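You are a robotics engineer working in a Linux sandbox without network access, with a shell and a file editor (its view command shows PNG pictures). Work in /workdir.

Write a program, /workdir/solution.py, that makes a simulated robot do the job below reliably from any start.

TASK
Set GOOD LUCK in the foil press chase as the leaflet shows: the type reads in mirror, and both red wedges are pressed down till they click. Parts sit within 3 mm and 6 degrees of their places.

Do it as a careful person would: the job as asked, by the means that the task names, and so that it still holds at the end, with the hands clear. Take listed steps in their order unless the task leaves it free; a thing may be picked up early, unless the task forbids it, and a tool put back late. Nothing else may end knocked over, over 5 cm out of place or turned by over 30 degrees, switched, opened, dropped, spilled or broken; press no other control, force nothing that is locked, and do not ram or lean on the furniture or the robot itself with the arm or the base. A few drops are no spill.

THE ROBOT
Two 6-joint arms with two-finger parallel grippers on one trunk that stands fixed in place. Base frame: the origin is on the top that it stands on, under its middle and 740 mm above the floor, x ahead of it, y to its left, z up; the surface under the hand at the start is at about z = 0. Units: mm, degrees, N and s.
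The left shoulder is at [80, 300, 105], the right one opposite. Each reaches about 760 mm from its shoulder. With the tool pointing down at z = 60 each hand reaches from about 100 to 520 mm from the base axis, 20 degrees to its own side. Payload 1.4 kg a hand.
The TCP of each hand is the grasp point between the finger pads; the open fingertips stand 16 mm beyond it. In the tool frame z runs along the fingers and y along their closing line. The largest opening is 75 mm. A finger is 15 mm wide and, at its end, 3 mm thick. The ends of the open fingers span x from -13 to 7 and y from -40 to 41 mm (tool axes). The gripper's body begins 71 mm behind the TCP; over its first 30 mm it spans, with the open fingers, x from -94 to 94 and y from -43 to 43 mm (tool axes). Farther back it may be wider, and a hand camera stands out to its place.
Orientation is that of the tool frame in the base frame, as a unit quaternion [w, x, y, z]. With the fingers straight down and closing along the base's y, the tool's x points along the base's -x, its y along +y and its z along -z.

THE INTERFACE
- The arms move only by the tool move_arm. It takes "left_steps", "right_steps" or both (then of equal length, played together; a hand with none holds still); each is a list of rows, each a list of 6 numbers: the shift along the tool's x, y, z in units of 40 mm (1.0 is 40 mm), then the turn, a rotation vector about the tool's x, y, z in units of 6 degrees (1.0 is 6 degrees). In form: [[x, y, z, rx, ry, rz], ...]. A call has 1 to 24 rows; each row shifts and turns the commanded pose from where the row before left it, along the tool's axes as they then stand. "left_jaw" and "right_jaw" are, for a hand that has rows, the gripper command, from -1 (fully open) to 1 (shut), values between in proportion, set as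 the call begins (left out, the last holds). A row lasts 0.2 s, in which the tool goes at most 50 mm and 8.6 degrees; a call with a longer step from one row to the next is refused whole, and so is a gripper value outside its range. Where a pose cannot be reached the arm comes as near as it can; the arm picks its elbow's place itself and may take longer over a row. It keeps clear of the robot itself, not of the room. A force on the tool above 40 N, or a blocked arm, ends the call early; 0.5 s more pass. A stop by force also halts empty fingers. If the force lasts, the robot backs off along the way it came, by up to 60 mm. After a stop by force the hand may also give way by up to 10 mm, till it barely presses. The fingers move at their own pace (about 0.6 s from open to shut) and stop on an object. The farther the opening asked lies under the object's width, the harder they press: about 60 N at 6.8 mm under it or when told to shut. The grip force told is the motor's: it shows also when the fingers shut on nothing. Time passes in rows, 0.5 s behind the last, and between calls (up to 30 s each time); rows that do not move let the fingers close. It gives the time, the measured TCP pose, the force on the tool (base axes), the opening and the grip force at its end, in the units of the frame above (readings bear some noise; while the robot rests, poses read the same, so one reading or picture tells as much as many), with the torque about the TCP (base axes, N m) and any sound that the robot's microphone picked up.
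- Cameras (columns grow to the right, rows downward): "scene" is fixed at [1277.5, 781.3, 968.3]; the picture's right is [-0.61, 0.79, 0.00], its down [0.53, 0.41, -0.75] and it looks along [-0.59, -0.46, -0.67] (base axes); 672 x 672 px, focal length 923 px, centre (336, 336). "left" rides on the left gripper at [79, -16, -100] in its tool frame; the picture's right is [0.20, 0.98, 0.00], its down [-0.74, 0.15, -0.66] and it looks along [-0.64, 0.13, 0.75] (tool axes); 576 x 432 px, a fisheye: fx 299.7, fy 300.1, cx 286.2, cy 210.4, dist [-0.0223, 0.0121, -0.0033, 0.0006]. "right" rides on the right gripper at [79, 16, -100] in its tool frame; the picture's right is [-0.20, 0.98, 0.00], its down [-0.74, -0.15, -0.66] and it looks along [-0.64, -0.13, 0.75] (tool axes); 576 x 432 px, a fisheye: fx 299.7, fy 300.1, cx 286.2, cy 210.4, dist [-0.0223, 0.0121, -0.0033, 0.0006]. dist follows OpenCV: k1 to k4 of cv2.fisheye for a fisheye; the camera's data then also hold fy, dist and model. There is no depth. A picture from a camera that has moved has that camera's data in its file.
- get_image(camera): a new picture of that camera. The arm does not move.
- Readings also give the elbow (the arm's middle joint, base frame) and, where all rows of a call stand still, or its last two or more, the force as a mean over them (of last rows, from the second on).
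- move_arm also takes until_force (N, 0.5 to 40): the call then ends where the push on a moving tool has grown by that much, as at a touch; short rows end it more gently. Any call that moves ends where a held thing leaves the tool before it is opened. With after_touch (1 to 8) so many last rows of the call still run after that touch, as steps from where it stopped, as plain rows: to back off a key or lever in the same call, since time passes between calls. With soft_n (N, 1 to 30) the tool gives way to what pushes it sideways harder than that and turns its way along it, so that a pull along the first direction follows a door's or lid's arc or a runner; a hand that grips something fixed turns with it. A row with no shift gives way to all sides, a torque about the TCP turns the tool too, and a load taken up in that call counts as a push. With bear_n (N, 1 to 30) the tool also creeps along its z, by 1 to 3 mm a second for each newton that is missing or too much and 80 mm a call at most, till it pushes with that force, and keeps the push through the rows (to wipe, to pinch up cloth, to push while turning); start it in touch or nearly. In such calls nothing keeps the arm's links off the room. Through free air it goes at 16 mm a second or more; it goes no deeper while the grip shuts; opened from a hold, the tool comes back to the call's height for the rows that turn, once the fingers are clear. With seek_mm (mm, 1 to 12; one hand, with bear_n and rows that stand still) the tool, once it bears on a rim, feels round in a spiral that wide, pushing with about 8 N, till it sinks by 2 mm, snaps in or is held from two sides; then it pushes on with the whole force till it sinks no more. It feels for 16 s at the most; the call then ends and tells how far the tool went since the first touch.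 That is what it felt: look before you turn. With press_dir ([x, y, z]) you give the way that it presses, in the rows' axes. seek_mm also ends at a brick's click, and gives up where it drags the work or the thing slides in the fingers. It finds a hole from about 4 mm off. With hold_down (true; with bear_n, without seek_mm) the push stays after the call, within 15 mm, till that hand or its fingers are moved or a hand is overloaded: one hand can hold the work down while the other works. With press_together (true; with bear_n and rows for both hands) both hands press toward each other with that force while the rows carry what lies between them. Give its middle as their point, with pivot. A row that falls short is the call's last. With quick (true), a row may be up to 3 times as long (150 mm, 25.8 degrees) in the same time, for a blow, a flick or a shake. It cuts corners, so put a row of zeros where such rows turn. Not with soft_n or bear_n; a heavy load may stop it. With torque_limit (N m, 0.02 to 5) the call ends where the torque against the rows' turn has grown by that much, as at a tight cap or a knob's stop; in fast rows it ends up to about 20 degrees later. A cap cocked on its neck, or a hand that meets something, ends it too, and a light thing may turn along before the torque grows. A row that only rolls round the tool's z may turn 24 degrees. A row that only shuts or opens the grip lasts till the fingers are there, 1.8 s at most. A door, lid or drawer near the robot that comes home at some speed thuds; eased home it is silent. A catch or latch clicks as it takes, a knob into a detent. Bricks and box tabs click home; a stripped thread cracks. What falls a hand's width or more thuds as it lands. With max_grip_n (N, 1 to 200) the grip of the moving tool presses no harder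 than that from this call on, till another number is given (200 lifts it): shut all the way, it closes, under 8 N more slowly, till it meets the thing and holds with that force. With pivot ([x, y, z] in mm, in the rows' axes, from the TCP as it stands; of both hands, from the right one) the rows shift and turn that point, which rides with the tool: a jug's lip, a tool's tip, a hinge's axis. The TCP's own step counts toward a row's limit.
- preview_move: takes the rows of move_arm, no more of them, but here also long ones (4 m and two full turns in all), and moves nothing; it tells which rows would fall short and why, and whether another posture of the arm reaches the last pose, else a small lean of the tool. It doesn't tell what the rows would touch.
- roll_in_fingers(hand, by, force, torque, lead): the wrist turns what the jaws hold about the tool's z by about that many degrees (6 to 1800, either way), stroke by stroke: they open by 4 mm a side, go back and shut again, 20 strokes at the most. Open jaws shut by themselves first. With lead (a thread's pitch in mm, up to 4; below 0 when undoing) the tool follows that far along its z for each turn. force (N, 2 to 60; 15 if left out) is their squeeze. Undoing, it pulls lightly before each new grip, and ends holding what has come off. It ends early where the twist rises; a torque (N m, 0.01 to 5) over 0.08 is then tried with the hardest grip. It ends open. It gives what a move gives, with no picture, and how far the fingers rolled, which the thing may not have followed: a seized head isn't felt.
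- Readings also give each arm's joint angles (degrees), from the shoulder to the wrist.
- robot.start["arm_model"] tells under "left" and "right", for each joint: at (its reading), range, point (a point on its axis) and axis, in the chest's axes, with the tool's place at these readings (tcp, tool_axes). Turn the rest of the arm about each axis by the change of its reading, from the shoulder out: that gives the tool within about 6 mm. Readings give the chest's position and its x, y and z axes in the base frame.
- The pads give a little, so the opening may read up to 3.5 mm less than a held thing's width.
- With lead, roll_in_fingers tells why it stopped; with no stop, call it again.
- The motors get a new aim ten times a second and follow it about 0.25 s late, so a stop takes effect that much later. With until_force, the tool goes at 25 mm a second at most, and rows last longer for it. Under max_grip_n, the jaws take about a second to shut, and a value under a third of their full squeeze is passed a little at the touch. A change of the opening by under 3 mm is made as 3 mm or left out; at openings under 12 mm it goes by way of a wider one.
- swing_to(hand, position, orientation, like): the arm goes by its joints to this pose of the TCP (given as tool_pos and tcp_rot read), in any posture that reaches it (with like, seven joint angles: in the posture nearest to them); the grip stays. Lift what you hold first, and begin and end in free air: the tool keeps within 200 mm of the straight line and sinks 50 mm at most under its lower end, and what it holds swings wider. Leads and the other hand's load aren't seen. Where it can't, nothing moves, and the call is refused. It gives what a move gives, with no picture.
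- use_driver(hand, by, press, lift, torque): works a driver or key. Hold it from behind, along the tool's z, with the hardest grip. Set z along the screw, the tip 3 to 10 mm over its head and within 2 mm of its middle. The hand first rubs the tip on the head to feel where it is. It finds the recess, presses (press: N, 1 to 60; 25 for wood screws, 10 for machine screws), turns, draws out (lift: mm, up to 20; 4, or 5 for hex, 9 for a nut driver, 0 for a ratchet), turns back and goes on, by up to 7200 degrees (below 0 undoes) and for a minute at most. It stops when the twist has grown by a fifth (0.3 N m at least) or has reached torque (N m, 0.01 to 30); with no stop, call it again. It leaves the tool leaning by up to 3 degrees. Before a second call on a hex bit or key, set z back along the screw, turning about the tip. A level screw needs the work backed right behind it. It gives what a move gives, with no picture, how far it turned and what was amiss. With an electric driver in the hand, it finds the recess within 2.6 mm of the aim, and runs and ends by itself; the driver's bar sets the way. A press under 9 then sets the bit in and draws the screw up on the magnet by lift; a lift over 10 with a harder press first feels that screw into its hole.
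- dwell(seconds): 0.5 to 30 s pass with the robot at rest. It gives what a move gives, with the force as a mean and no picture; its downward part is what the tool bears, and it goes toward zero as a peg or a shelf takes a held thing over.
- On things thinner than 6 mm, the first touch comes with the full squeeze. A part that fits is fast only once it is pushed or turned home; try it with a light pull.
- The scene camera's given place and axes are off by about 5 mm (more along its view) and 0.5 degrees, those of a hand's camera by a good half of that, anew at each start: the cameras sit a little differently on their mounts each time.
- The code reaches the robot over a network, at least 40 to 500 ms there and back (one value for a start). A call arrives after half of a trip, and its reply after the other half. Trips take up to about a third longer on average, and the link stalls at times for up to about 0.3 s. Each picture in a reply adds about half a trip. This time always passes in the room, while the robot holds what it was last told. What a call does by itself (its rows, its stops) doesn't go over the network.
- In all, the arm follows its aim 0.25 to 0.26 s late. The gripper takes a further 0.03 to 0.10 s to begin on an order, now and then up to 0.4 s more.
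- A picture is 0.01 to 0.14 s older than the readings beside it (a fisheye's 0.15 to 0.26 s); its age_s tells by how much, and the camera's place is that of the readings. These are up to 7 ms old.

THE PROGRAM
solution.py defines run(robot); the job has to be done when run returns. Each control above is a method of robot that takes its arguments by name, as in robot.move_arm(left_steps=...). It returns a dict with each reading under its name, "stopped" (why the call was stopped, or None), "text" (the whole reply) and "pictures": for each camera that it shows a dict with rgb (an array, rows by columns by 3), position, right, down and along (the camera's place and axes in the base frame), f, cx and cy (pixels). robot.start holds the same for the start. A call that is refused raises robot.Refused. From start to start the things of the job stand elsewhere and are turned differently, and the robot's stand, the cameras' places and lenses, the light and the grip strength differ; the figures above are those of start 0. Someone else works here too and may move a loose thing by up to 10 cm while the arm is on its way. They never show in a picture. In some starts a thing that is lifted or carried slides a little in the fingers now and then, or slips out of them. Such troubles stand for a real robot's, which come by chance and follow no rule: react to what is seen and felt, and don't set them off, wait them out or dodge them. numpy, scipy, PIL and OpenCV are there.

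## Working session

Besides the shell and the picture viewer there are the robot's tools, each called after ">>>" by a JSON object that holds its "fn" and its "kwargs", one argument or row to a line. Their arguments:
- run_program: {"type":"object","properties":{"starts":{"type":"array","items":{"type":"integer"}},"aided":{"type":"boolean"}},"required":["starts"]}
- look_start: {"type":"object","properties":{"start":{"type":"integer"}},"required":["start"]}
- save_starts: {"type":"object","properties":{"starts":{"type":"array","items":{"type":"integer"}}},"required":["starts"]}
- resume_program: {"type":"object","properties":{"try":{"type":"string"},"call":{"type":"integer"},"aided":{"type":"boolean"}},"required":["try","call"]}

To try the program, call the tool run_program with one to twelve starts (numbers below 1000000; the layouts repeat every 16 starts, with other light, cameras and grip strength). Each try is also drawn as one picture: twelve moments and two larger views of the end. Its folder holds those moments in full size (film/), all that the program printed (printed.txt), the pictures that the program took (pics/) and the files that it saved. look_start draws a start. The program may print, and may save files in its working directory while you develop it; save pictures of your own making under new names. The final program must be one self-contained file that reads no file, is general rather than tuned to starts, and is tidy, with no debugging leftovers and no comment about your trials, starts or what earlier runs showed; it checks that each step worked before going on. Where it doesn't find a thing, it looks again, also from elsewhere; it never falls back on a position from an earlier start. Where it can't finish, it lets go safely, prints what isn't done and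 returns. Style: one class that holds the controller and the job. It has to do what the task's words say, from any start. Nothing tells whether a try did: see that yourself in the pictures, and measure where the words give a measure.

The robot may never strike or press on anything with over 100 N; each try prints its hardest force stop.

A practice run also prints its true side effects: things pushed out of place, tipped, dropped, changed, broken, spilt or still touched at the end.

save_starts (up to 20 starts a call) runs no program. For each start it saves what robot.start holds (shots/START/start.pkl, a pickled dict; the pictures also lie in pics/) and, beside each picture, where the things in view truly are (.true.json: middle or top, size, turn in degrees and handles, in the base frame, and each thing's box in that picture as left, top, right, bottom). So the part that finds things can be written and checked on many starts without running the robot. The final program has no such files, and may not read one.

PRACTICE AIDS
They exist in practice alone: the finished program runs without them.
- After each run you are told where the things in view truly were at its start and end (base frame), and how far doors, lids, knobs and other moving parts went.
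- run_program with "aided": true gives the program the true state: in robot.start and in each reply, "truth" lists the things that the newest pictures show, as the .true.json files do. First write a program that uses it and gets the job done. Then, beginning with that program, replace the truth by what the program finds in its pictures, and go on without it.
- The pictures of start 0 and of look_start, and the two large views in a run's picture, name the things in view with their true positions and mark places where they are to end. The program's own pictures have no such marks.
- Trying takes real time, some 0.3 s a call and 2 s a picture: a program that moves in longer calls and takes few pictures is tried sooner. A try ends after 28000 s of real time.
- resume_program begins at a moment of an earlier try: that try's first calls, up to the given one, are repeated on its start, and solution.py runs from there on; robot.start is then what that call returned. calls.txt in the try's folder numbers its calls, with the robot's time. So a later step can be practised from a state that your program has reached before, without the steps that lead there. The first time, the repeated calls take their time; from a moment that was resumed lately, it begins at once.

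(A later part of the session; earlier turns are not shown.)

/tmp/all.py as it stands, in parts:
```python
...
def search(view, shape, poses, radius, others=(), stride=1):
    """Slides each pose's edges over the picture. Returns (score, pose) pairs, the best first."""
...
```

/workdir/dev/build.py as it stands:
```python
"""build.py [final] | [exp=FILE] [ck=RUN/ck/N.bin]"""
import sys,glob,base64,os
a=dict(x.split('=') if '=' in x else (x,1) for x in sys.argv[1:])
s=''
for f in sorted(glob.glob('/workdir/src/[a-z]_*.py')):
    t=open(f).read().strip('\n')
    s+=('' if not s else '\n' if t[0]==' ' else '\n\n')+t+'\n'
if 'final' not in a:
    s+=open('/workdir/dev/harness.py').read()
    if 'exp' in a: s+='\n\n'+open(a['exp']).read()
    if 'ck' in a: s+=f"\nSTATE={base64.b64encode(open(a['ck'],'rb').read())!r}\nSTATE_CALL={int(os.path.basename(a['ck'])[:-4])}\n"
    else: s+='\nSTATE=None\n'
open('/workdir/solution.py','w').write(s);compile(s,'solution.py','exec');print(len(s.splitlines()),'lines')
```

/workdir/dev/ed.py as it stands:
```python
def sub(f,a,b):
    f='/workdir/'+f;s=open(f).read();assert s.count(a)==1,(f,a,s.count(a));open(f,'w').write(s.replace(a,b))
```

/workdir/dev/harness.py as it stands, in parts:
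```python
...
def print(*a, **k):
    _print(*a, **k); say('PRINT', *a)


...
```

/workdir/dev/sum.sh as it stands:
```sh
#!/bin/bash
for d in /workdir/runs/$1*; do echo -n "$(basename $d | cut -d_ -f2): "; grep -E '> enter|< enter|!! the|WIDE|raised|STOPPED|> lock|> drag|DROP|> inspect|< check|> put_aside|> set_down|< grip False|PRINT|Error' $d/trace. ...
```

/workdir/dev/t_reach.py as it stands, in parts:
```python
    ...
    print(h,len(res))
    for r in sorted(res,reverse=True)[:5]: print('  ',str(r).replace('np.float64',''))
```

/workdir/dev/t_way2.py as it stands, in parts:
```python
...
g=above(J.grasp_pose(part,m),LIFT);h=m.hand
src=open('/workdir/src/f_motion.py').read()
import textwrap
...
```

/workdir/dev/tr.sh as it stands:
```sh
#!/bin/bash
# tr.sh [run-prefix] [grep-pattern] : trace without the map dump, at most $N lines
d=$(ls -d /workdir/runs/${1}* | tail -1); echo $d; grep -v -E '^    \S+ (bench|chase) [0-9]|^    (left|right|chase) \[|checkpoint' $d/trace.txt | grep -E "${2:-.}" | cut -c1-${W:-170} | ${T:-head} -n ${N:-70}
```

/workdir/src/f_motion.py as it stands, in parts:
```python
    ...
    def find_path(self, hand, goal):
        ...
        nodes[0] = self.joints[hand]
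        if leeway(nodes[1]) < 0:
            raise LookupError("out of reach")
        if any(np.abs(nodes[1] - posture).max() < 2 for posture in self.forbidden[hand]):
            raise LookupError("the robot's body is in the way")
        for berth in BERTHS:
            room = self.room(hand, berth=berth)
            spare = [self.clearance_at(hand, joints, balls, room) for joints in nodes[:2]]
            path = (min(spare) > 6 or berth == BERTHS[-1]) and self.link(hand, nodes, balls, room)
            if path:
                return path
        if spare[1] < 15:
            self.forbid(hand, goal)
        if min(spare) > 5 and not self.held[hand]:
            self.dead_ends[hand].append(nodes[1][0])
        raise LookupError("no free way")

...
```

>>> {"fn": "resume_program", "kwargs": {
  "try": "043_start171",
  "call": 92
}}

```text
start 171: the program ran to its end; ended at 296 s after 78 calls; force stops 0; side effects: none; picture: runs/048_start171/film.png
truly, at the start (base frame, mm): line spacing bar middle [178.0, -62.0, 5.0], turned -174.0 degrees; end spacer middle [466.0, -27.0, 10.0], turned -71.0 degrees; letter g type block middle [194.0, -144.0, 12.0], turned -107.0 degrees; letter o type block middle [390.0, -17.0, 12.0], turned -51.0 degrees; letter o type block middle [337.0, -9.0, 12.0], turned -87.0 degrees; letter d type block middle [611.0, -202.0, 12.0], turned -56.0 degrees; end spacer middle [665.0, -62.0, 10.0], turned -62.0 degrees; letter l type block middle [302.0, -203.0, 12.0], turned 14.0 degrees; letter u type block middle [480.0, -264.0, 12.0], turned 45.0 degrees; letter c type block middle [165.0, 1.0, 12.0], turned -120.0 degrees; letter k type block middle [415.0, -266.0, 12.0], turned 82.0 degrees; locking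 wedge middle [541.0, -19.0, 7.0], turned 99.0 degrees; locking wedge middle [560.0, -119.0, 7.0], turned -54.0 degrees; leaflet middle [472.0, 169.0, 133.0], turned 8.0 degrees; letter e type block middle [240.0, -150.0, 12.0], turned 0.0 degrees; letter t type block middle [620.0, -90.0, 12.0], turned -4.0 degrees
truly, at the end (base frame, mm): line spacing bar middle [400.0, -115.0, 11.0], turned -180.0 degrees; end spacer middle [452.0, -93.0, 16.0], turned -180.0 degrees; letter g type block middle [194.0, -144.0, 12.0], turned -107.0 degrees; letter o type block middle [390.0, -17.0, 12.0], turned -51.0 degrees; letter o type block middle [337.0, -9.0, 12.0], turned -87.0 degrees; letter d type block middle [611.0, -202.0, 12.0], turned -56.0 degrees; end spacer middle [452.0, -137.0, 16.0], turned 0.0 degrees; letter l type block middle [302.0, -203.0, 12.0], turned 14.0 degrees; letter u type block middle [480.0, -264.0, 12.0], turned 45.0 degrees; letter c type block middle [165.0, 1.0, 12.0], turned -120.0 degrees; letter k type block middle [415.0, -266.0, 12.0], turned 82.0 degrees; locking wedge middle [541.0, -19.0, 7.0], turned 99.0 degrees; locking wedge middle [560.0, -119.0, 7.0], turned -54.0 degrees; letter e type block middle [240.0, -150.0, 12.0], turned 0.0 degrees; leaflet middle [472.0, 169.0, 133.0], turned 8.0 degrees; leaflet middle [400.0, 621.0, 133.0], turned -180.0 degrees
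```

```bash
cd /workdir && N=60 W=200 dev/tr.sh 048 'rake|nip|drag|grip|Trouble|Error|SEATED|raised|NEW|GONE|set_down|insert' | sed 's/np.float64//g'
```

```text
/workdir/runs/048_start171
  [10] look right [ 581.1 -163.8  135.8]h-116 - -  NEW [('wedge', 1, 565, -115), ('wedge', 1, 543, -17), ('D', 0, 620, -197), ('T', 0, 626, -84)]  1.2s
  [12] look right [ 501.6 -179.4   91.1]h-122 C L wedge wedge D T NEW [('O', 0, 392, -20), ('O', 0, 340, -12)]  1.7s
  [14] look right [526.2 -31.3 139.3]h-101 - L wedge T NEW [('spacer', 0, 735, -34)]  0.7s
  [18] look right [ 389.6 -114.6   91.6]h-151 C L wedge wedge O O NEW [('K', 0, 416, -264), ('block', 0, 473, -256)]  0.8s
  [20] look right [ 317.6 -149.5   93. ]h-150 C - O K NEW [('U', 0, 481, -263), ('L', 0, 302, -199)] GONE ['block'] 0.7s
[20] 187s > drag <spacer>
[20] 187s > plan_nip <spacer> right
[20] 187s > plan_nip <spacer> left
[20] 187s > plan_rake <spacer> right
[20] < plan_rake <right rake [742. -31.  29.] z [ 0.76  0.3  -0.57] y [-0.53 -0.21 -0.82] stroke [-47. -18.   0.]> cpu 0.0
[20] 187s > rake <spacer> <right rake [742. -31.  29.] z [ 0.76  0.3  -0.57] y [-0.53 -0.21 -0.82] stroke [-47. -18.   0.]>
  [36] look right [ 649.  -143.   142.9]h-110 - - T NEW [('spacer', 0, 694, -53)]  0.6s
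[36] 222s > grip <spacer> <right lean 50 seats False n 2 skew 0 goal [280. -50.]>
[44] < grip True cpu 0.7
[45] 235s > set_down <spacer> [280. -50.   0.]h-150
[53] 250s > grip <spacer> <right lean 5 seats True n 1 skew 0 goal [ 454. -136.]>
  [56] look right [280.9 -50.3  67.2]h-152 C - O O K L bar* spacer NEW [('E', 0, 242, -146), ('spacer', 0, 421, -240)]  1.3s
[62] < grip True cpu 1.8
[63] 268s > insert <spacer> [ 52.3 -22.    6. ]h0 [ 453.6 -135.7    6. ]h179
  [65] look right [ 453.8 -137.5   70.6]h180 C L wedge O K U bar* spacer* spacer^  GONE ['spacer'] 0.7s
[77] SEATED spacer [-1.  -0.3  0.6 -2.6 -1.5 -0.7]
```

```bash
cd /workdir && python - <<'E'
exec(open('dev/ed.py').read())
sub('src/f_motion.py','(min(spare) > 6 or berth','(spare[0] > 4 or berth')
E
dev/py dev/t_path.py; python dev/build.py; awk 'length>120{print FILENAME": "FNR}' src/*.py
```

```text
71 cpu old/new 6.300000000000001 6.5
044163 41 l 7 33 0.1 8 43 0.1
044163 44 l 19 23 0.1 17 32 0.3
045171 308 r 10 19 0.1 14 40 0.1
2427 lines
```

>>> {"fn": "run_program", "kwargs": {
  "starts": [163,172,173,174,175,176,177,178,179,180,182,187]
}}

```text
start 163: the program ran to its end; ended at 910 s after 520 calls; force stops 0; side effects: none; picture: runs/049_start163/film.png
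truly, at the start (base frame, mm): line spacing bar middle [204.0, 118.0, 5.0], turned -29.0 degrees; end spacer middle [449.0, -510.0, 10.0], turned 30.0 degrees; letter g type block middle [308.0, -87.0, 12.0], turned 57.0 degrees; letter o type block middle [112.0, -30.0, 12.0], turned -150.0 degrees; letter o type block middle [466.0, -347.0, 12.0], turned -165.0 degrees; letter d type block middle [619.0, -521.0, 12.0], turned -119.0 degrees; end spacer middle [460.0, -158.0, 10.0], turned -2.0 degrees; letter l type block middle [162.0, -111.0, 12.0], turned 34.0 degrees; letter u type block middle [555.0, -245.0, 12.0], turned -148.0 degrees; letter c type block middle [497.0, -187.0, 12.0], turned -74.0 degrees; letter k type block middle [352.0, -57.0, 12.0], turned 169.0 degrees; locking wedge middle [707.0, -346.0, 7.0], turned 90.0 degrees; locking wedge middle [473.0, -560.0, 7.0], turned -27.0 degrees; letter t type block middle [516.0, -361.0, 12.0], turned -49.0 degrees; leaflet middle [516.0, 59.0, 133.0], turned -50.0 degrees; letter e type block middle [205.0, -134.0, 12.0], turned -45.0 degrees
truly, at the end (base frame, mm): line spacing bar middle [343.0, -222.0, 11.0], turned -45.0 degrees; end spacer middle [396.0, -244.0, 16.0], turned -45.0 degrees; letter g type block middle [383.0, -232.0, 18.0], turned -45.0 degrees; letter o type block middle [351.0, -200.0, 18.0], turned 135.0 degrees; letter o type block middle [367.0, -216.0, 18.0], turned 135.0 degrees; letter d type block middle [336.0, -185.0, 18.0], turned -45.0 degrees; end spacer middle [365.0, -275.0, 16.0], turned -45.0 degrees; letter l type block middle [353.0, -264.0, 18.0], turned -45.0 degrees; letter u type block middle [338.0, -249.0, 18.0], turned -45.0 degrees; letter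 c type block middle [322.0, -233.0, 18.0], turned -45.0 degrees; letter k type block middle [306.0, -217.0, 18.0], turned -45.0 degrees; locking wedge middle [291.0, -202.0, 17.0], turned -45.0 degrees; locking wedge middle [322.0, -171.0, 17.0], turned -45.0 degrees; letter e type block middle [205.0, -134.0, 12.0], turned -45.0 degrees; letter t type block middle [516.0, -361.0, 12.0], turned -49.0 degrees; leaflet middle [516.0, 59.0, 133.0], turned -50.0 degrees
GOOD LUCK is set, and both wedges have clicked.

start 172: the program ran to its end; ended at 816 s after 506 calls; force stops 0; side effects: none; picture: runs/049_start172/film.png
truly, at the start (base frame, mm): line spacing bar middle [194.0, 108.0, 5.0], turned -89.0 degrees; end spacer middle [258.0, -254.0, 10.0], turned 103.0 degrees; letter g type block middle [123.0, 125.0, 12.0], turned 86.0 degrees; letter o type block middle [380.0, 276.0, 12.0], turned -63.0 degrees; letter o type block middle [336.0, -297.0, 12.0], turned 175.0 degrees; letter d type block middle [226.0, -138.0, 12.0], turned 38.0 degrees; end spacer middle [305.0, 143.0, 10.0], turned 33.0 degrees; letter l type block middle [226.0, -210.0, 12.0], turned -44.0 degrees; letter u type block middle [392.0, -2.0, 12.0], turned -164.0 degrees; letter c type block middle [139.0, 198.0, 12.0], turned -12.0 degrees; letter k type block middle [223.0, 328.0, 12.0], turned -169.0 degrees; locking wedge middle [378.0, -102.0, 7.0], turned 116.0 degrees; locking wedge middle [352.0, -193.0, 7.0], turned 171.0 degrees; letter t type block middle [310.0, -220.0, 12.0], turned -94.0 degrees; letter e type block middle [250.0, 160.0, 12.0], turned -90.0 degrees; leaflet middle [554.0, 3.0, 133.0], turned -83.0 degrees
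truly, at the end (base frame, mm): line spacing bar middle [285.0, 0.0, 11.0], turned -90.0 degrees; end spacer middle [263.0, -52.0, 16.0], turned -90.0 degrees; letter g type block middle [307.0, -35.0, 18.0], turned -90.0 degrees; letter o type block middle [307.0, 10.0, 18.0], turned -90.0 degrees; letter o type block middle [307.0, -13.0, 18.0], turned -90.0 degrees; letter d type block middle [307.0, 33.0, 18.0], turned -90.0 degrees; end spacer middle [307.0, -52.0, 16.0], turned -90.0 degrees; letter l type block middle [263.0, -37.0, 18.0], turned -90.0 degrees; letter u type block middle [263.0, -15.0, 18.0], turned -90.0 degrees; letter c type block middle [263.0, 7.0, 18.0], turned -90.0 degrees; letter k type block middle [263.0, 31.0, 18.0], turned -90.0 degrees; locking wedge middle [307.0, 51.0, 17.0], turned 90.0 degrees; locking wedge middle [263.0, 51.0, 17.0], turned -90.0 degrees; letter t type block middle [310.0, -220.0, 12.0], turned -94.0 degrees; letter e type block middle [250.0, 160.0, 12.0], turned -90.0 degrees; leaflet middle [554.0, 3.0, 133.0], turned -83.0 degrees
Trouble with the L: the L slipped out of the fingers.
GOOD LUCK is set, and both wedges have clicked.

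start 173: the program ran to its end; ended at 783 s after 531 calls; force stops 0; side effects: none; picture: runs/049_start173/film.png
truly, at the start (base frame, mm): line spacing bar middle [589.0, 315.0, 5.0], turned -9.0 degrees; end spacer middle [309.0, 220.0, 10.0], turned 20.0 degrees; letter g type block middle [514.0, 72.0, 12.0], turned 160.0 degrees; letter o type block middle [449.0, 331.0, 12.0], turned -107.0 degrees; letter o type block middle [471.0, 287.0, 12.0], turned 73.0 degrees; letter d type block middle [230.0, 323.0, 12.0], turned 87.0 degrees; end spacer middle [307.0, 115.0, 10.0], turned 172.0 degrees; letter l type block middle [659.0, 187.0, 12.0], turned 104.0 degrees; letter u type block middle [65.0, 123.0, 12.0], turned -174.0 degrees; letter c type block middle [753.0, 182.0, 12.0], turned 179.0 degrees; letter k type block middle [711.0, 153.0, 12.0], turned 99.0 degrees; locking wedge middle [113.0, 43.0, 7.0], turned 131.0 degrees; locking wedge middle [137.0, 183.0, 7.0], turned -154.0 degrees; leaflet middle [440.0, -133.0, 133.0], turned 171.0 degrees; letter t type block middle [230.0, 140.0, 12.0], turned 176.0 degrees; letter e type block middle [610.0, 200.0, 12.0], turned 180.0 degrees
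truly, at the end (base frame, mm): line spacing bar middle [454.0, 164.0, 16.0], turned 0.0 degrees; end spacer middle [398.0, 187.0, 16.0], turned 0.0 degrees; letter g type block middle [415.0, 143.0, 18.0], turned 180.0 degrees; letter o type block middle [460.0, 143.0, 18.0], turned 180.0 degrees; letter o type block middle [437.0, 143.0, 18.0], turned 0.0 degrees; letter d type block middle [451.0, 51.0, 12.0], turned 178.0 degrees; end spacer middle [398.0, 143.0, 16.0], turned 180.0 degrees; letter l type block middle [659.0, 187.0, 12.0], turned 104.0 degrees; letter u type block middle [65.0, 123.0, 12.0], turned -174.0 degrees; letter c type block middle [753.0, 182.0, 12.0], turned 179.0 degrees; letter k type block middle [711.0, 153.0, 12.0], turned 99.0 degrees; locking wedge middle [113.0, 43.0, 7.0], turned 131.0 degrees; locking wedge middle [137.0, 183.0, 7.0], turned -154.0 degrees; letter t type block middle [230.0, 140.0, 12.0], turned 176.0 degrees; leaflet middle [440.0, -133.0, 133.0], turned 171.0 degrees; leaflet middle [450.0, -571.0, 133.0], turned 0.0 degrees
Trouble with the D: it would not go in.
Trouble with the D: it would not go in.
Trouble with the D: it would not go in.
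Trouble with the D: it would not go in.
Trouble with the D: it would not go in.
Trouble with the D: it would not go in.
Stopped: the D: it would not go in
Not done: D, L, U, C, K, wedge, wedge

start 174: the program ran to its end; ended at 1016 s after 569 calls; force stops 0; side effects: none; picture: runs/049_start174/film.png
truly, at the start (base frame, mm): line spacing bar middle [349.0, 146.0, 5.0], turned -41.0 degrees; end spacer middle [371.0, -109.0, 10.0], turned -30.0 degrees; letter g type block middle [111.0, 228.0, 12.0], turned -72.0 degrees; letter o type block middle [403.0, -10.0, 12.0], turned -4.0 degrees; letter o type block middle [138.0, 2.0, 12.0], turned 105.0 degrees; letter d type block middle [356.0, -356.0, 12.0], turned -68.0 degrees; end spacer middle [139.0, -90.0, 10.0], turned 17.0 degrees; letter l type block middle [251.0, -168.0, 12.0], turned -148.0 degrees; letter u type block middle [424.0, -295.0, 12.0], turned -10.0 degrees; letter c type block middle [145.0, 104.0, 12.0], turned -117.0 degrees; letter k type block middle [258.0, 325.0, 12.0], turned 90.0 degrees; locking wedge middle [244.0, -353.0, 7.0], turned -91.0 degrees; locking wedge middle [372.0, -57.0, 7.0], turned -69.0 degrees; letter t type block middle [260.0, -220.0, 12.0], turned -94.0 degrees; letter e type block middle [200.0, 160.0, 12.0], turned -90.0 degrees; leaflet middle [562.0, 49.0, 133.0], turned -97.0 degrees
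truly, at the end (base frame, mm): line spacing bar middle [235.0, 0.0, 11.0], turned -90.0 degrees; end spacer middle [213.0, -52.0, 16.0], turned 90.0 degrees; letter g type block middle [257.0, -35.0, 18.0], turned -90.0 degrees; letter o type block middle [257.0, -13.0, 18.0], turned 90.0 degrees; letter o type block middle [257.0, 10.0, 18.0], turned 90.0 degrees; letter d type block middle [257.0, 32.0, 18.0], turned -90.0 degrees; end spacer middle [257.0, -52.0, 16.0], turned 90.0 degrees; letter l type block middle [213.0, -37.0, 18.0], turned -90.0 degrees; letter u type block middle [213.0, -15.0, 18.0], turned -90.0 degrees; letter c type block middle [213.0, 7.0, 18.0], turned -90.0 degrees; letter k type block middle [213.0, 31.0, 18.0], turned -90.0 degrees; locking wedge middle [213.0, 51.0, 17.0], turned -90.0 degrees; locking wedge middle [257.0, 51.0, 17.0], turned -90.0 degrees; letter t type block middle [260.0, -220.0, 12.0], turned -94.0 degrees; letter e type block middle [200.0, 160.0, 12.0], turned -90.0 degrees; leaflet middle [562.0, 49.0, 133.0], turned -97.0 degrees
Trouble with the U: the U slipped out of the fingers.
GOOD LUCK is set, and both wedges have clicked.

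start 175: the program ran to its end; ended at 988 s after 572 calls; force stops 0; side effects: none; picture: runs/049_start175/film.png
truly, at the start (base frame, mm): line spacing bar middle [115.0, 16.0, 5.0], turned 54.0 degrees; end spacer middle [279.0, -355.0, 10.0], turned -145.0 degrees; letter g type block middle [412.0, 287.0, 12.0], turned -77.0 degrees; letter o type block middle [393.0, -88.0, 12.0], turned -145.0 degrees; letter o type block middle [394.0, 216.0, 12.0], turned -173.0 degrees; letter d type block middle [280.0, -165.0, 12.0], turned 86.0 degrees; end spacer middle [351.0, -273.0, 10.0], turned 1.0 degrees; letter l type block middle [434.0, 103.0, 12.0], turned 174.0 degrees; letter u type block middle [487.0, -214.0, 12.0], turned 141.0 degrees; letter c type block middle [359.0, -9.0, 12.0], turned 8.0 degrees; letter k type block middle [108.0, 131.0, 12.0], turned -48.0 degrees; locking wedge middle [439.0, -11.0, 7.0], turned -115.0 degrees; locking wedge middle [313.0, 148.0, 7.0], turned -155.0 degrees; letter t type block middle [310.0, -220.0, 12.0], turned -94.0 degrees; letter e type block middle [250.0, 160.0, 12.0], turned -90.0 degrees; leaflet middle [577.0, 70.0, 133.0], turned -89.0 degrees
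truly, at the end (base frame, mm): line spacing bar middle [285.0, 0.0, 11.0], turned 90.0 degrees; end spacer middle [307.0, -52.0, 16.0], turned -90.0 degrees; letter g type block middle [307.0, -35.0, 18.0], turned -90.0 degrees; letter o type block middle [307.0, -13.0, 18.0], turned -90.0 degrees; letter o type block middle [307.0, 10.0, 18.0], turned 90.0 degrees; letter d type block middle [307.0, 32.0, 18.0], turned -90.0 degrees; end spacer middle [263.0, -52.0, 16.0], turned 90.0 degrees; letter l type block middle [263.0, -37.0, 18.0], turned -90.0 degrees; letter u type block middle [263.0, -15.0, 18.0], turned -90.0 degrees; letter c type block middle [263.0, 7.0, 18.0], turned -90.0 degrees; letter k type block middle [263.0, 31.0, 18.0], turned -90.0 degrees; locking wedge middle [263.0, 51.0, 17.0], turned -90.0 degrees; locking wedge middle [307.0, 51.0, 17.0], turned -90.0 degrees; letter t type block middle [310.0, -220.0, 12.0], turned -94.0 degrees; letter e type block middle [250.0, 160.0, 12.0], turned -90.0 degrees; leaflet middle [577.0, 70.0, 133.0], turned -89.0 degrees
Trouble with the D: the D slipped out of the fingers.
GOOD LUCK is set, and both wedges have clicked.

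start 176: the program ran to its end; ended at 1578 s after 827 calls; force stops 0; side effects: none; picture: runs/049_start176/film.png
truly, at the start (base frame, mm): line spacing bar middle [796.0, 248.0, 5.0], turned -29.0 degrees; end spacer middle [299.0, 209.0, 10.0], turned 18.0 degrees; letter g type block middle [501.0, 42.0, 12.0], turned -46.0 degrees; letter o type block middle [703.0, 166.0, 12.0], turned -119.0 degrees; letter o type block middle [338.0, -5.0, 12.0], turned -145.0 degrees; letter d type block middle [445.0, 78.0, 12.0], turned 150.0 degrees; end spacer middle [220.0, 56.0, 10.0], turned 100.0 degrees; letter l type block middle [490.0, 345.0, 12.0], turned -11.0 degrees; letter u type block middle [105.0, 79.0, 12.0], turned 27.0 degrees; letter c type block middle [551.0, 95.0, 12.0], turned -80.0 degrees; letter k type block middle [652.0, 7.0, 12.0], turned -165.0 degrees; locking wedge middle [350.0, 264.0, 7.0], turned 55.0 degrees; leaflet middle [479.0, -148.0, 133.0], turned 180.0 degrees; letter t type block middle [230.0, 140.0, 12.0], turned 176.0 degrees; letter e type block middle [610.0, 200.0, 12.0], turned 180.0 degrees; leaflet middle [450.0, -571.0, 133.0], turned 0.0 degrees
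truly, at the end (base frame, mm): line spacing bar middle [450.0, 165.0, 11.0], turned 0.0 degrees; end spacer middle [398.0, 143.0, 16.0], turned 0.0 degrees; letter g type block middle [415.0, 143.0, 18.0], turned -180.0 degrees; letter o type block middle [460.0, 143.0, 18.0], turned 0.0 degrees; letter o type block middle [437.0, 143.0, 18.0], turned -180.0 degrees; letter d type block middle [482.0, 143.0, 18.0], turned -180.0 degrees; end spacer middle [398.0, 187.0, 16.0], turned -180.0 degrees; letter l type block middle [413.0, 187.0, 18.0], turned -180.0 degrees; letter u type block middle [435.0, 187.0, 18.0], turned -180.0 degrees; letter c type block middle [457.0, 187.0, 18.0], turned -180.0 degrees; letter k type block middle [481.0, 187.0, 18.0], turned 180.0 degrees; locking wedge middle [501.0, 187.0, 17.0], turned -180.0 degrees; locking wedge middle [501.0, 143.0, 17.0], turned 180.0 degrees; letter t type block middle [230.0, 140.0, 12.0], turned 176.0 degrees; leaflet middle [479.0, -148.0, 133.0], turned 180.0 degrees; leaflet middle [450.0, -571.0, 133.0], turned 0.0 degrees
Trouble with the bar: no room to put it down.
Trouble with the O: out of reach.
Trouble with the K: out of reach.
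Trouble with the wedge: no free way.
Trouble with the wedge: no free way.
GOOD LUCK is set, and both wedges have clicked.

start 177: the program ran to its end; ended at 724 s after 468 calls; force stops 0; side effects: none; picture: runs/049_start177/film.png
truly, at the start (base frame, mm): line spacing bar middle [338.0, 232.0, 5.0], turned -6.0 degrees; end spacer middle [340.0, -314.0, 10.0], turned 30.0 degrees; letter g type block middle [129.0, 378.0, 12.0], turned 61.0 degrees; letter o type block middle [312.0, 132.0, 12.0], turned 108.0 degrees; letter o type block middle [137.0, 110.0, 12.0], turned 176.0 degrees; letter d type block middle [387.0, -148.0, 12.0], turned -97.0 degrees; end spacer middle [349.0, 5.0, 10.0], turned 83.0 degrees; letter l type block middle [138.0, 173.0, 12.0], turned -34.0 degrees; letter u type block middle [108.0, -31.0, 12.0], turned -105.0 degrees; letter c type block middle [304.0, 385.0, 12.0], turned 88.0 degrees; letter k type block middle [264.0, 137.0, 12.0], turned -112.0 degrees; locking wedge middle [316.0, -144.0, 7.0], turned -35.0 degrees; locking wedge middle [352.0, 75.0, 7.0], turned 108.0 degrees; letter t type block middle [260.0, -220.0, 12.0], turned -94.0 degrees; letter e type block middle [200.0, 160.0, 12.0], turned -90.0 degrees; leaflet middle [557.0, -31.0, 133.0], turned -97.0 degrees
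truly, at the end (base frame, mm): line spacing bar middle [235.0, 0.0, 11.0], turned -90.0 degrees; end spacer middle [213.0, -52.0, 16.0], turned 90.0 degrees; letter g type block middle [257.0, -35.0, 18.0], turned -90.0 degrees; letter o type block middle [257.0, 10.0, 18.0], turned 90.0 degrees; letter o type block middle [257.0, -13.0, 18.0], turned -90.0 degrees; letter d type block middle [257.0, 33.0, 18.0], turned -90.0 degrees; end spacer middle [257.0, -52.0, 16.0], turned 90.0 degrees; letter l type block middle [213.0, -37.0, 18.0], turned -90.0 degrees; letter u type block middle [213.0, -15.0, 18.0], turned -90.0 degrees; letter c type block middle [213.0, 7.0, 18.0], turned -90.0 degrees; letter k type block middle [213.0, 31.0, 18.0], turned -90.0 degrees; locking wedge middle [257.0, 51.0, 17.0], turned 90.0 degrees; letter t type block middle [260.0, -220.0, 12.0], turned -94.0 degrees; leaflet middle [557.0, -31.0, 133.0], turned -97.0 degrees
GOOD LUCK is set, and both wedges have clicked.

start 178: the program ran to its end; ended at 1108 s after 553 calls; force stops 0; side effects: none; picture: runs/049_start178/film.png
truly, at the start (base frame, mm): line spacing bar middle [153.0, 199.0, 5.0], turned 23.0 degrees; end spacer middle [143.0, -279.0, 10.0], turned -128.0 degrees; letter g type block middle [384.0, 130.0, 12.0], turned 94.0 degrees; letter o type block middle [202.0, 130.0, 12.0], turned -171.0 degrees; letter o type block middle [149.0, 82.0, 12.0], turned -154.0 degrees; letter d type block middle [192.0, -320.0, 12.0], turned -116.0 degrees; end spacer middle [150.0, -17.0, 10.0], turned -30.0 degrees; letter l type block middle [346.0, 175.0, 12.0], turned -51.0 degrees; letter u type block middle [228.0, -121.0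, 12.0], turned 82.0 degrees; letter c type block middle [420.0, 1.0, 12.0], turned 31.0 degrees; letter k type block middle [234.0, 343.0, 12.0], turned -16.0 degrees; locking wedge middle [411.0, -81.0, 7.0], turned 122.0 degrees; locking wedge middle [408.0, -288.0, 7.0], turned 159.0 degrees; letter t type block middle [310.0, -220.0, 12.0], turned -94.0 degrees; letter e type block middle [250.0, 160.0, 12.0], turned -90.0 degrees; leaflet middle [589.0, -33.0, 133.0], turned -85.0 degrees
truly, at the end (base frame, mm): line spacing bar middle [285.0, 0.0, 11.0], turned -90.0 degrees; end spacer middle [263.0, -52.0, 16.0], turned -90.0 degrees; letter g type block middle [307.0, -35.0, 18.0], turned -90.0 degrees; letter o type block middle [307.0, -13.0, 18.0], turned -90.0 degrees; letter o type block middle [307.0, 10.0, 18.0], turned -90.0 degrees; letter d type block middle [307.0, 32.0, 18.0], turned -90.0 degrees; end spacer middle [307.0, -52.0, 16.0], turned 90.0 degrees; letter l type block middle [263.0, -37.0, 18.0], turned -90.0 degrees; letter u type block middle [263.0, -15.0, 18.0], turned -90.0 degrees; letter c type block middle [263.0, 7.0, 18.0], turned -90.0 degrees; letter k type block middle [263.0, 31.0, 18.0], turned -90.0 degrees; locking wedge middle [307.0, 51.0, 17.0], turned -90.0 degrees; locking wedge middle [263.0, 51.0, 17.0], turned 90.0 degrees; letter t type block middle [310.0, -220.0, 12.0], turned -94.0 degrees; letter e type block middle [250.0, 160.0, 12.0], turned -90.0 degrees; leaflet middle [589.0, -33.0, 133.0], turned -85.0 degrees
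GOOD LUCK is set, and both wedges have clicked.

start 179: the program ran to its end; ended at 901 s after 515 calls; force stops 0; side effects: none; picture: runs/049_start179/film.png
truly, at the start (base frame, mm): line spacing bar middle [204.0, 118.0, 5.0], turned -29.0 degrees; end spacer middle [449.0, -510.0, 10.0], turned 30.0 degrees; letter g type block middle [308.0, -87.0, 12.0], turned 57.0 degrees; letter o type block middle [112.0, -30.0, 12.0], turned -150.0 degrees; letter o type block middle [466.0, -347.0, 12.0], turned -165.0 degrees; letter d type block middle [619.0, -521.0, 12.0], turned -119.0 degrees; end spacer middle [460.0, -158.0, 10.0], turned -2.0 degrees; letter l type block middle [162.0, -111.0, 12.0], turned 34.0 degrees; letter u type block middle [555.0, -245.0, 12.0], turned -148.0 degrees; letter c type block middle [497.0, -187.0, 12.0], turned -74.0 degrees; letter k type block middle [352.0, -57.0, 12.0], turned 169.0 degrees; locking wedge middle [707.0, -346.0, 7.0], turned 90.0 degrees; locking wedge middle [473.0, -560.0, 7.0], turned -27.0 degrees; letter t type block middle [516.0, -361.0, 12.0], turned -49.0 degrees; letter e type block middle [205.0, -134.0, 12.0], turned -45.0 degrees; leaflet middle [518.0, 58.0, 133.0], turned -50.0 degrees
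truly, at the end (base frame, mm): line spacing bar middle [343.0, -223.0, 11.0], turned -45.0 degrees; end spacer middle [364.0, -275.0, 16.0], turned -45.0 degrees; letter g type block middle [384.0, -232.0, 18.0], turned -45.0 degrees; letter o type block middle [351.0, -200.0, 18.0], turned -45.0 degrees; letter o type block middle [367.0, -216.0, 18.0], turned 135.0 degrees; letter d type block middle [336.0, -184.0, 18.0], turned -45.0 degrees; end spacer middle [396.0, -244.0, 16.0], turned -45.0 degrees; letter l type block middle [353.0, -264.0, 18.0], turned -45.0 degrees; letter u type block middle [338.0, -249.0, 18.0], turned -45.0 degrees; letter c type block middle [322.0, -233.0, 18.0], turned -45.0 degrees; letter k type block middle [305.0, -217.0, 18.0], turned -45.0 degrees; locking wedge middle [291.0, -202.0, 17.0], turned -45.0 degrees; locking wedge middle [322.0, -171.0, 17.0], turned 135.0 degrees; letter e type block middle [205.0, -134.0, 12.0], turned -45.0 degrees; letter t type block middle [516.0, -361.0, 12.0], turned -49.0 degrees; leaflet middle [518.0, 58.0, 133.0], turned -50.0 degrees
GOOD LUCK is set, and both wedges have clicked.

start 180: the program ran to its end; ended at 875 s after 535 calls; force stops 0; side effects: none; picture: runs/049_start180/film.png
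truly, at the start (base frame, mm): line spacing bar middle [396.0, 107.0, 5.0], turned -113.0 degrees; end spacer middle [396.0, -4.0, 10.0], turned 131.0 degrees; letter g type block middle [275.0, 236.0, 12.0], turned 126.0 degrees; letter o type block middle [159.0, 38.0, 12.0], turned -68.0 degrees; letter o type block middle [408.0, -172.0, 12.0], turned -121.0 degrees; letter d type block middle [199.0, 179.0, 12.0], turned -172.0 degrees; end spacer middle [329.0, -351.0, 10.0], turned -62.0 degrees; letter l type block middle [412.0, 341.0, 12.0], turned -129.0 degrees; letter u type block middle [75.0, -100.0, 12.0], turned 82.0 degrees; letter c type block middle [227.0, 390.0, 12.0], turned 118.0 degrees; letter k type block middle [358.0, 283.0, 12.0], turned 129.0 degrees; locking wedge middle [382.0, -255.0, 7.0], turned -71.0 degrees; locking wedge middle [470.0, -304.0, 7.0], turned -70.0 degrees; letter t type block middle [310.0, -220.0, 12.0], turned -94.0 degrees; letter e type block middle [250.0, 160.0, 12.0], turned -90.0 degrees; leaflet middle [584.0, 68.0, 133.0], turned -98.0 degrees
truly, at the end (base frame, mm): line spacing bar middle [285.0, 0.0, 11.0], turned -90.0 degrees; end spacer middle [307.0, -52.0, 16.0], turned -90.0 degrees; letter g type block middle [307.0, -35.0, 18.0], turned -90.0 degrees; letter o type block middle [307.0, -13.0, 18.0], turned -90.0 degrees; letter o type block middle [307.0, 10.0, 18.0], turned -90.0 degrees; letter d type block middle [307.0, 33.0, 18.0], turned -90.0 degrees; end spacer middle [263.0, -52.0, 16.0], turned 90.0 degrees; letter l type block middle [263.0, -37.0, 18.0], turned -90.0 degrees; letter u type block middle [263.0, -15.0, 18.0], turned -90.0 degrees; letter c type block middle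 [263.0, 7.0, 18.0], turned -90.0 degrees; letter k type block middle [263.0, 31.0, 18.0], turned -90.0 degrees; locking wedge middle [307.0, 51.0, 17.0], turned -90.0 degrees; locking wedge middle [263.0, 51.0, 17.0], turned -90.0 degrees; letter t type block middle [310.0, -220.0, 12.0], turned -94.0 degrees; letter e type block middle [250.0, 160.0, 12.0], turned -90.0 degrees; leaflet middle [584.0, 68.0, 133.0], turned -98.0 degrees
GOOD LUCK is set, and both wedges have clicked.

start 182: the program ran to its end; ended at 792 s after 527 calls; force stops 0; side effects: none; picture: runs/049_start182/film.png
truly, at the start (base frame, mm): line spacing bar middle [126.0, -69.0, 5.0], turned 91.0 degrees; end spacer middle [373.0, -320.0, 10.0], turned -36.0 degrees; letter g type block middle [330.0, -336.0, 12.0], turned 103.0 degrees; letter o type block middle [300.0, 166.0, 12.0], turned -97.0 degrees; letter o type block middle [217.0, -102.0, 12.0], turned -66.0 degrees; letter d type block middle [261.0, -463.0, 12.0], turned 83.0 degrees; end spacer middle [142.0, -241.0, 10.0], turned -102.0 degrees; letter l type block middle [391.0, -147.0, 12.0], turned -136.0 degrees; letter u type block middle [442.0, -254.0, 12.0], turned -41.0 degrees; letter c type block middle [138.0, 68.0, 12.0], turned 83.0 degrees; letter k type block middle [204.0, -37.0, 12.0], turned 148.0 degrees; locking wedge middle [426.0, -374.0, 7.0], turned 112.0 degrees; locking wedge middle [199.0, -548.0, 7.0], turned 119.0 degrees; letter t type block middle [310.0, -420.0, 12.0], turned -94.0 degrees; leaflet middle [611.0, -250.0, 133.0], turned -78.0 degrees; letter e type block middle [250.0, -40.0, 12.0], turned -90.0 degrees
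truly, at the end (base frame, mm): line spacing bar middle [285.0, -200.0, 11.0], turned 90.0 degrees; end spacer middle [307.0, -252.0, 16.0], turned -90.0 degrees; letter g type block middle [307.0, -235.0, 18.0], turned -90.0 degrees; letter o type block middle [307.0, -190.0, 18.0], turned -90.0 degrees; letter o type block middle [307.0, -213.0, 18.0], turned -90.0 degrees; letter d type block middle [307.0, -168.0, 18.0], turned -90.0 degrees; end spacer middle [263.0, -252.0, 16.0], turned -90.0 degrees; letter l type block middle [263.0, -237.0, 18.0], turned -90.0 degrees; letter u type block middle [263.0, -215.0, 18.0], turned -90.0 degrees; letter c type block middle [263.0, -193.0, 18.0], turned -90.0 degrees; letter k type block middle [263.0, -169.0, 18.0], turned -90.0 degrees; locking wedge middle [307.0, -149.0, 17.0], turned 90.0 degrees; locking wedge middle [263.0, -149.0, 17.0], turned 90.0 degrees; letter t type block middle [310.0, -420.0, 12.0], turned -94.0 degrees; letter e type block middle [250.0, -40.0, 12.0], turned -90.0 degrees; leaflet middle [611.0, -250.0, 133.0], turned -78.0 degrees
GOOD LUCK is set, and both wedges have clicked.

start 187: the program ran to its end; ended at 899 s after 542 calls; force stops 0; side effects: none; picture: runs/049_start187/film.png
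truly, at the start (base frame, mm): line spacing bar middle [178.0, -62.0, 5.0], turned -174.0 degrees; end spacer middle [466.0, -27.0, 10.0], turned -71.0 degrees; letter g type block middle [194.0, -144.0, 12.0], turned -107.0 degrees; letter o type block middle [390.0, -17.0, 12.0], turned -51.0 degrees; letter o type block middle [337.0, -9.0, 12.0], turned -87.0 degrees; letter d type block middle [611.0, -202.0, 12.0], turned -56.0 degrees; end spacer middle [665.0, -62.0, 10.0], turned -62.0 degrees; letter l type block middle [302.0, -203.0, 12.0], turned 14.0 degrees; letter u type block middle [480.0, -264.0, 12.0], turned 45.0 degrees; letter c type block middle [165.0, 1.0, 12.0], turned -120.0 degrees; letter k type block middle [415.0, -266.0, 12.0], turned 82.0 degrees; locking wedge middle [541.0, -19.0, 7.0], turned 99.0 degrees; locking wedge middle [560.0, -119.0, 7.0], turned -54.0 degrees; leaflet middle [472.0, 169.0, 133.0], turned 8.0 degrees; letter e type block middle [240.0, -150.0, 12.0], turned 0.0 degrees; letter t type block middle [620.0, -90.0, 12.0], turned -4.0 degrees
truly, at the end (base frame, mm): line spacing bar middle [400.0, -115.0, 11.0], turned -180.0 degrees; end spacer middle [452.0, -93.0, 16.0], turned -180.0 degrees; letter g type block middle [435.0, -93.0, 18.0], turned 0.0 degrees; letter o type block middle [413.0, -93.0, 18.0], turned 0.0 degrees; letter o type block middle [390.0, -93.0, 18.0], turned -180.0 degrees; letter d type block middle [368.0, -93.0, 18.0], turned 1.0 degrees; end spacer middle [452.0, -137.0, 16.0], turned 0.0 degrees; letter l type block middle [437.0, -137.0, 18.0], turned 0.0 degrees; letter u type block middle [415.0, -137.0, 18.0], turned 0.0 degrees; letter c type block middle [393.0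, -137.0, 18.0], turned 0.0 degrees; letter k type block middle [369.0, -137.0, 18.0], turned 0.0 degrees; locking wedge middle [349.0, -137.0, 17.0], turned -180.0 degrees; locking wedge middle [349.0, -93.0, 17.0], turned -179.0 degrees; letter e type block middle [240.0, -150.0, 12.0], turned 0.0 degrees; leaflet middle [472.0, 169.0, 133.0], turned 8.0 degrees; leaflet middle [400.0, 621.0, 133.0], turned -180.0 degrees
GOOD LUCK is set, and both wedges have clicked.
```

```bash
cd /workdir; W=500 dev/sum.sh 049; N=48 W=190 dev/tr.sh 049_start173 'bar' | sed -n '3,48p'
```

```text
start163:  bar+ spacer+ spacer+ G+ O+ O+. D+ L+. U+ C+ K+ check=True. wedge+.. wedge+ check=True OK

start172:  bar+ spacer+ spacer+. G+ O+ O+ D+[246 SLIP L]PRINT Trouble with the L: the L slipped out of the fingers. L+ U+ C+. K+ check=True. wedge+.. wedge+ check=True OK

start173: (30 nogrip) bar- bar+ spacer+ spacer+ G- G+ O+ O- O- O+ D- D- D-[261 insert: it would not go in]PRINT Trouble with the D: it would not go in.(aside). D- D- D-[313 insert: it would not go in]PRINT Trouble with the D: it would not go in.(aside). D- D- D-[364 insert: it would not go in]PRINT Trouble with the D: it would not go in.(aside). D- D- D-[415 insert: it would not go in]PRINT Trouble with the D: it would not go in.(aside). D- D- D-[468 insert: it would not go in]PRINT Trouble with the D: it

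start174:  bar+ spacer+ spacer+. G+ O+ O+ D+ L+.[284 SLIP U][284 set_down: the U slipped out of the fingers]PRINT Trouble with the U: the U slipped out of the fingers.iii. U+ C+ K+ check=True.. wedge+.. wedge+ check=True OK

start175:  bar+ spacer+ spacer+ G+ O+ O+[189 SLIP D]PRINT Trouble with the D: the D slipped out of the fingers.i.i. D+. L+ U+ C+ K+ check=True.. wedge+... wedge+ check=True OK

start176: (drag)(drag).[WIDE bar][61 set_down: no room to put it down]PRINT Trouble with the bar: no room to put it down.(aside).(73 nogrip) bar+(drag)(drag)(drag)(drag)(drag)(drag)(drag)(drag)(drag)(drag)(drag)(drag) spacer+ spacer+. G+ O+i(379 nogrip). O[409 enter: out of reach][409 insert: out of reach]PRINT Trouble with the O: out of reach.(aside). O+ D+. L+ U+. C+[596 grip: out of reach]PRINT Trouble with the K: out of reach.. K+ check=True. wedge+!.[751 grip: no free way]PRINT Trouble with the wedge

start177:  bar+ spacer+ spacer+. G+ O+ O+ D+ L+ U+ C+ K+ check=True. wedge+.. wedge+ check=True OK

start178:  bar+ spacer+. spacer+ G+ O+ O+ D+ L+. U+ C+ K+ check=True.. wedge+.. wedge+ check=True OK

start179: (44 nogrip) bar+ spacer+ spacer+ G+ O+ O+i(204 nogrip). D+ L+. U+ C+ K+ check=True. wedge+.. wedge+ check=True OK

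start180:  bar+ spacer+ spacer+. G+ O+ O+ D+. L+. U+ C+. K+ check=True. wedge+.. wedge+ check=True OK

start182:  bar+(74 nogrip) spacer+. spacer+ G+ O+ O+ D+ L+ U+ C+ K+ check=True.. wedge+.. wedge+ check=True OK

start187:  bar+ spacer+. spacer+. G+ O+ O+. D+ L+ U+. C+ K+ check=True. wedge+. wedge+! check=True OK

  [20] look left [600.6 299.4 142.9]h-130 - - bar C   0.3s
[27] 50s > set_part bar [0. 0. 6.]h0
[27] 50s > survey fn [452.2  165.61  16.  ] 300 30 bar
[27] < survey <bar> cpu 0.0
[27] 50s > plan <bar> [0. 0. 6.]h0 0
[27] 50s > grip <bar> <left lean 20 seats True n 1 skew 0 goal [452. 166.]>
  [30] look left [586.7 317.3  58.5]h170 - - L E NEW [('bar', 0, 609, 240)] GONE ['bar'] 0.8s
[30] 57s > survey fn [590.67 316.31   5.  ] 70 8 bar
[30] 57s > survey fn [452.25 165.6   16.  ] 300 30 bar
[30] < survey <bar> cpu 0.0
[30] 57s > plan <bar> [0. 0. 6.]h0 0
[30] 57s > grip <bar> <left lean 25 seats True n 1 skew 0 goal [452. 166.]>
  [32] look left [600.5 239.5  50.8]h175 - - L E bar   0.3s
  [34] look left [605.  239.5  19.6]h175 - - bar   0.1s
  [36] look left [605.2 239.7  17.8]h175 - - bar   0.1s
[38] 66s > insert <bar> [0. 0. 6.]h0 [452.3 165.6   6. ]h180
    held bar True [ 0.8  0.3  1.3 -0.2  3.3 -0.3] 
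  [40] look left [443.5 167.8  64.2]h180 C - O O G bar^   0.7s
[40] 68s > enter <bar> [0. 0. 6.]h0 0
    [41] stage bar at [-2.4 -3.4 19.4 -7.9  3.6  0.2] F [-0.3 -0.9 -0.7] open 17.2
    held bar True [ 0.7  0.3  1.2 -0.2  3.  -0.2] 
  [42] look left [448.1 165.9  45.3]h175 C - bar^   0.1s
    [45] stage bar at [-4.9 -1.9 13.8 -8.   3.8  0.3] F [-1.  -0.3  0.1] open 17.2
    [46] stage bar at [-1.1  0.9 11.5 -8.8  4.2  0.5] F [-2.3 -1.2 -0.4] open 17.2
    [47] stage bar at [ 1.3 -0.8  8.  -8.5  0.8  1.1] F [ 0.4 -1.2 -1.8] open 17.2
    [48] stage bar at [ 1.1  1.4  7.3 -8.7  0.4 -0.5] F [-0.5 -1.1  0.4] open 17.2
    [49] stage bar at [-2.4 -0.1  5.1 -0.8  0.4 -0.2] F [-0.6 -0.2 -0.8] open 17.2
    [50] stage bar at [-5.9 -0.   4.1 -0.6  1.5 -0.1] F [-1.5  2.3  1. ] open 17.2
    held bar True [ 0.8  0.3  1.  -0.   3.  -0. ] 
  [52] look left [442.3 165.   63. ]h179 C - bar^   0.6s
[52] 84s > enter <bar> [0. 0. 6.]h0 1
    [53] stage bar at [-5.7 -3.3 22.4 -7.7  4.   0.2] F [ 1.   0.5 -1.5] open 17.2
    held bar True [ 0.9  0.4  1.6 -0.2  3.3 -0.2] 
  [54] look left [451.4 166.   48.4]h176 C - bar^   0.1s
    [56] stage bar at [-5.3 -3.1  9.9 -7.8  3.6  0.3] F [ 1.2 -0.3 -1.6] open 17.2
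    [57] stage bar at [-4.5  0.8 11.1 -9.   4.8  0.6] F [-4.1 -1.2 -0.8] open 17.2
    [58] stage bar at [-4.8 -0.5  8.1 -8.9  2.   1.4] F [-0.3 -1.9 -2.9] open 17.2
    [59] stage bar at [-4.7  2.1  6.9 -8.8  1.7 -0.8] F [-1.7  0.1 -2. ] open 17.2
    [60] stage bar at [-4.3  0.1  3.6 -1.3  1.1 -0.1] F [-0.8  0.8 -0.7] open 17.2
    [61] stage bar at [-5.5  0.2  2.9 -1.2  1.3 -0.3] F [0.1 1.  2.7] open 17.2
  [65] look left [447.  162.4  70. ]h178 C - O G bar*   0.4s
[65] 102s > verify <bar> 4
[65] SEATED bar [-4.6  0.5  2.6  2.   3.2 -0.8]
  [90] look left [400.8 143.9  68.3]h-180 C L O O spacer* spacer bar*   0.5s
  [114] look left [398.5 189.1  68.3]h-180 C - O O G spacer* spacer* bar*   0.5s
  [134] look left [421.5 137.4  76.6]h-180 C L O O G^ spacer* spacer* bar*   0.6s
```

```bash
cd /workdir && python - <<'E'
import glob,re,numpy as np
rows=[]
for f in sorted(glob.glob('runs/0[234]*/trace.txt')):
    t=open(f).read();m=re.search(r'SEATED bar \[([^\]]*)\]',t)
    if not m: continue
    pre=t[:m.start()];att=len(re.findall(r'> enter <bar>',pre));st=re.findall(r'stage bar at \[([^\]]*)\]',pre)
    later=re.findall(r'^    bar chase 0 \[([^\]]*)\]',t,re.M)
    rows.append((f[5:8]+f[14:-10],att,np.array(m[1].split(),float),np.array(st[-1].split(),float) if st else np.zeros(6),later[-1].split()[-1] if later else ''))
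A=np.array([r[2] for r in rows]);B=np.array([r[3] for r in rows])
print(len(rows),'attempts',np.bincount([r[1] for r in rows]))
np.set_printoptions(precision=1,suppress=True,linewidth=200)
for q in (50,90,97,100): print(q,np.percentile(abs(A),q,axis=0),np.percentile(abs(B),q,axis=0))
for r in rows:
    if r[1]>1 or abs(r[2][0])>1.3 or abs(r[2][4])>1.2 or abs(r[2][2])>2 or abs(r[3][0])>2: print(*r)
E
```

```text
76 attempts [ 0 67  6  0  3]
50 [0.6 0.2 0.1 0.6 0.7 0.1] [0.8 0.6 1.  0.6 0.3 0.1]
90 [1.9 0.4 0.8 2.3 2.  0.4] [1.9 1.2 1.8 0.8 0.6 0.3]
97 [2.4 0.7 1.3 3.2 3.  0.8] [2.5 1.6 2.  1.  0.8 0.4]
100 [4.6 1.  2.6 3.8 4.7 0.9] [5.5 1.8 2.9 1.2 1.3 0.5]
02051 1 [ 2.2 -0.4 -0.2 -1.3 -0.6  0. ] [ 2.1 -0.9 -1.  -0.7 -0.8  0.3] 11.2
02061 4 [ 1.9 -0.1 -0.  -0.1 -1.9  0.1] [ 1.8 -0.6  0.7 -0.3 -0.5 -0.4] 11.1
03065 1 [-1.8  0.  -0.1  0.3  0.7  0.3] [-1.8 -0.5 -0.2 -0.7  0.5  0.2] 11.1
03071 1 [-1.5  0.6 -1.6  2.   4.7  0.9] [ 1.1  0.9 -0.7  0.1 -0.4 -0.1] 11.
03176 1 [-1.3  0.1  0.   0.  -1.4 -0.1] [-1.4 -0.3 -1.1 -0.5  0.1  0.5] 11.
03471 1 [-1.9  0.1 -1.2  0.6  4.5  0.8] [ 1.2  0.3  0.4 -0.2 -0.2  0.1] 11.
03565 4 [ 0.3  0.1 -0.   0.5 -0.   0.1] [-0.8 -0.2  0.2 -0.8  0.5 -0.2] 11.2
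037100 2 [ 1.1 -0.4  0.3 -0.9  0.9  0.2] [-0.7 -0.7  0.  -0.4  0.4  0. ] 11.
037101 2 [ 1.3  0.2 -0.3  1.4  1.1  0.3] [ 1.5 -0.5 -1.7 -0.4 -0.6 -0.2] 11.
037102 1 [-1.3  0.7 -0.9  3.3 -1.3 -0.6] [-1.6 -0.2 -1.3 -0.5  0.6  0.2] 10.9
037103 1 [-0.7  0.2 -0.2  1.3  2.1  0.6] [ 2.3  0.8 -2.2 -0.1 -0.7 -0.4] 11.
03796 4 [-1.9 -0.3 -0.8 -2.8 -2.   0.3] [-2.1 -0.1 -1.8 -0.7  0.3  0.1] 11.2
03797 1 [-0.  -0.1 -0.   0.1  1.7  0.4] [ 0.1 -0.3  0.  -0.4  0.4 -0.2] 11.
038102 2 [-1.   0.7 -0.7  3.6  0.6 -0. ] [-1.  -1.  -1.4 -0.4  0.3  0.3] 11.1
038109 2 [-1.8 -0.1 -0.7 -2.3 -1.2 -0.1] [-2.  -1.  -1.9 -0.7  0.7  0. ] 11.1
038110 1 [-0.5 -0.1 -0.1  0.6 -1.5 -0.2] [-0.6 -1.4 -0.7 -0.9 -0.2 -0. ] 11.
03899 1 [ 2.5 -0.3 -0.1 -0.5  0.2  0.1] [ 2.5 -0.2 -1.7 -0.6 -0.3  0.1] 11.
040113 1 [-0.5 -0.1 -0.2  1.1  2.1  0.4] [-0.3 -1.3 -0.  -0.7  0.1 -0.1] 11.
040116 1 [-0.9 -0.  -0.8 -0.2 -1.9 -0.2] [ 0.8 -0.8 -0.8 -0.3 -0.4 -0.2] 11.
040120 2 [-0.2  0.2  0.  -0.  -1.1 -0.2] [-0.9 -1.1 -0.9 -0.5  0.1  0.2] 11.
042141 1 [-2.7 -0.2 -0.7 -2.4 -1.3  0.1] [-2.9 -0.6 -2.  -0.6  0.6  0.1] 11.1
042147 1 [ 1.6 -0.4 -0.  -0.5  0.7 -0.1] [ 1.7  1.  -1.2  0.2 -0.5  0.1] 11.
042157 1 [-1.9 -0.4 -0.4 -1.5 -0.1 -0. ] [-1.9 -0.7 -1.4 -0.2  0.7  0.3] 11.1
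042159 1 [-1.7 -0.3  0.1 -0.7 -0.6 -0.1] [-1.8 -0.  -1.1 -0.2  0.4  0.2] 11.1
045171 1 [ 0.4 -0.2 -0.4 -1.6  1.6 -0.2] [ 0.6 -0.1 -1.1 -0.3 -0.2 -0. ] 10.9
049173 2 [-4.6  0.5  2.6  2.   3.2 -0.8] [-5.5  0.2  2.9 -1.2  1.3 -0.3] 11.2
049174 1 [-0.3  0.3 -0.2  1.5  2.   0.3] [-0.1 -1.1 -0.7 -0.7  0.2 -0.1] 11.
049176 1 [-0.8 -0.2 -0.3 -1.5 -2.2 -0.1] [-1.1 -1.2 -1.3 -0.7  0.  -0.2] 10.9
049177 1 [-0.3  0.1 -0.2  0.9  1.8  0.2] [-0.1 -1.  -0.2 -0.8  0.1 -0.2] 11.1
049178 1 [ 0.3 -0.2  0.2 -0.9  2.3  0. ] [ 0.5 -1.1 -0.9 -1.  -0.1 -0.3] 11.
```

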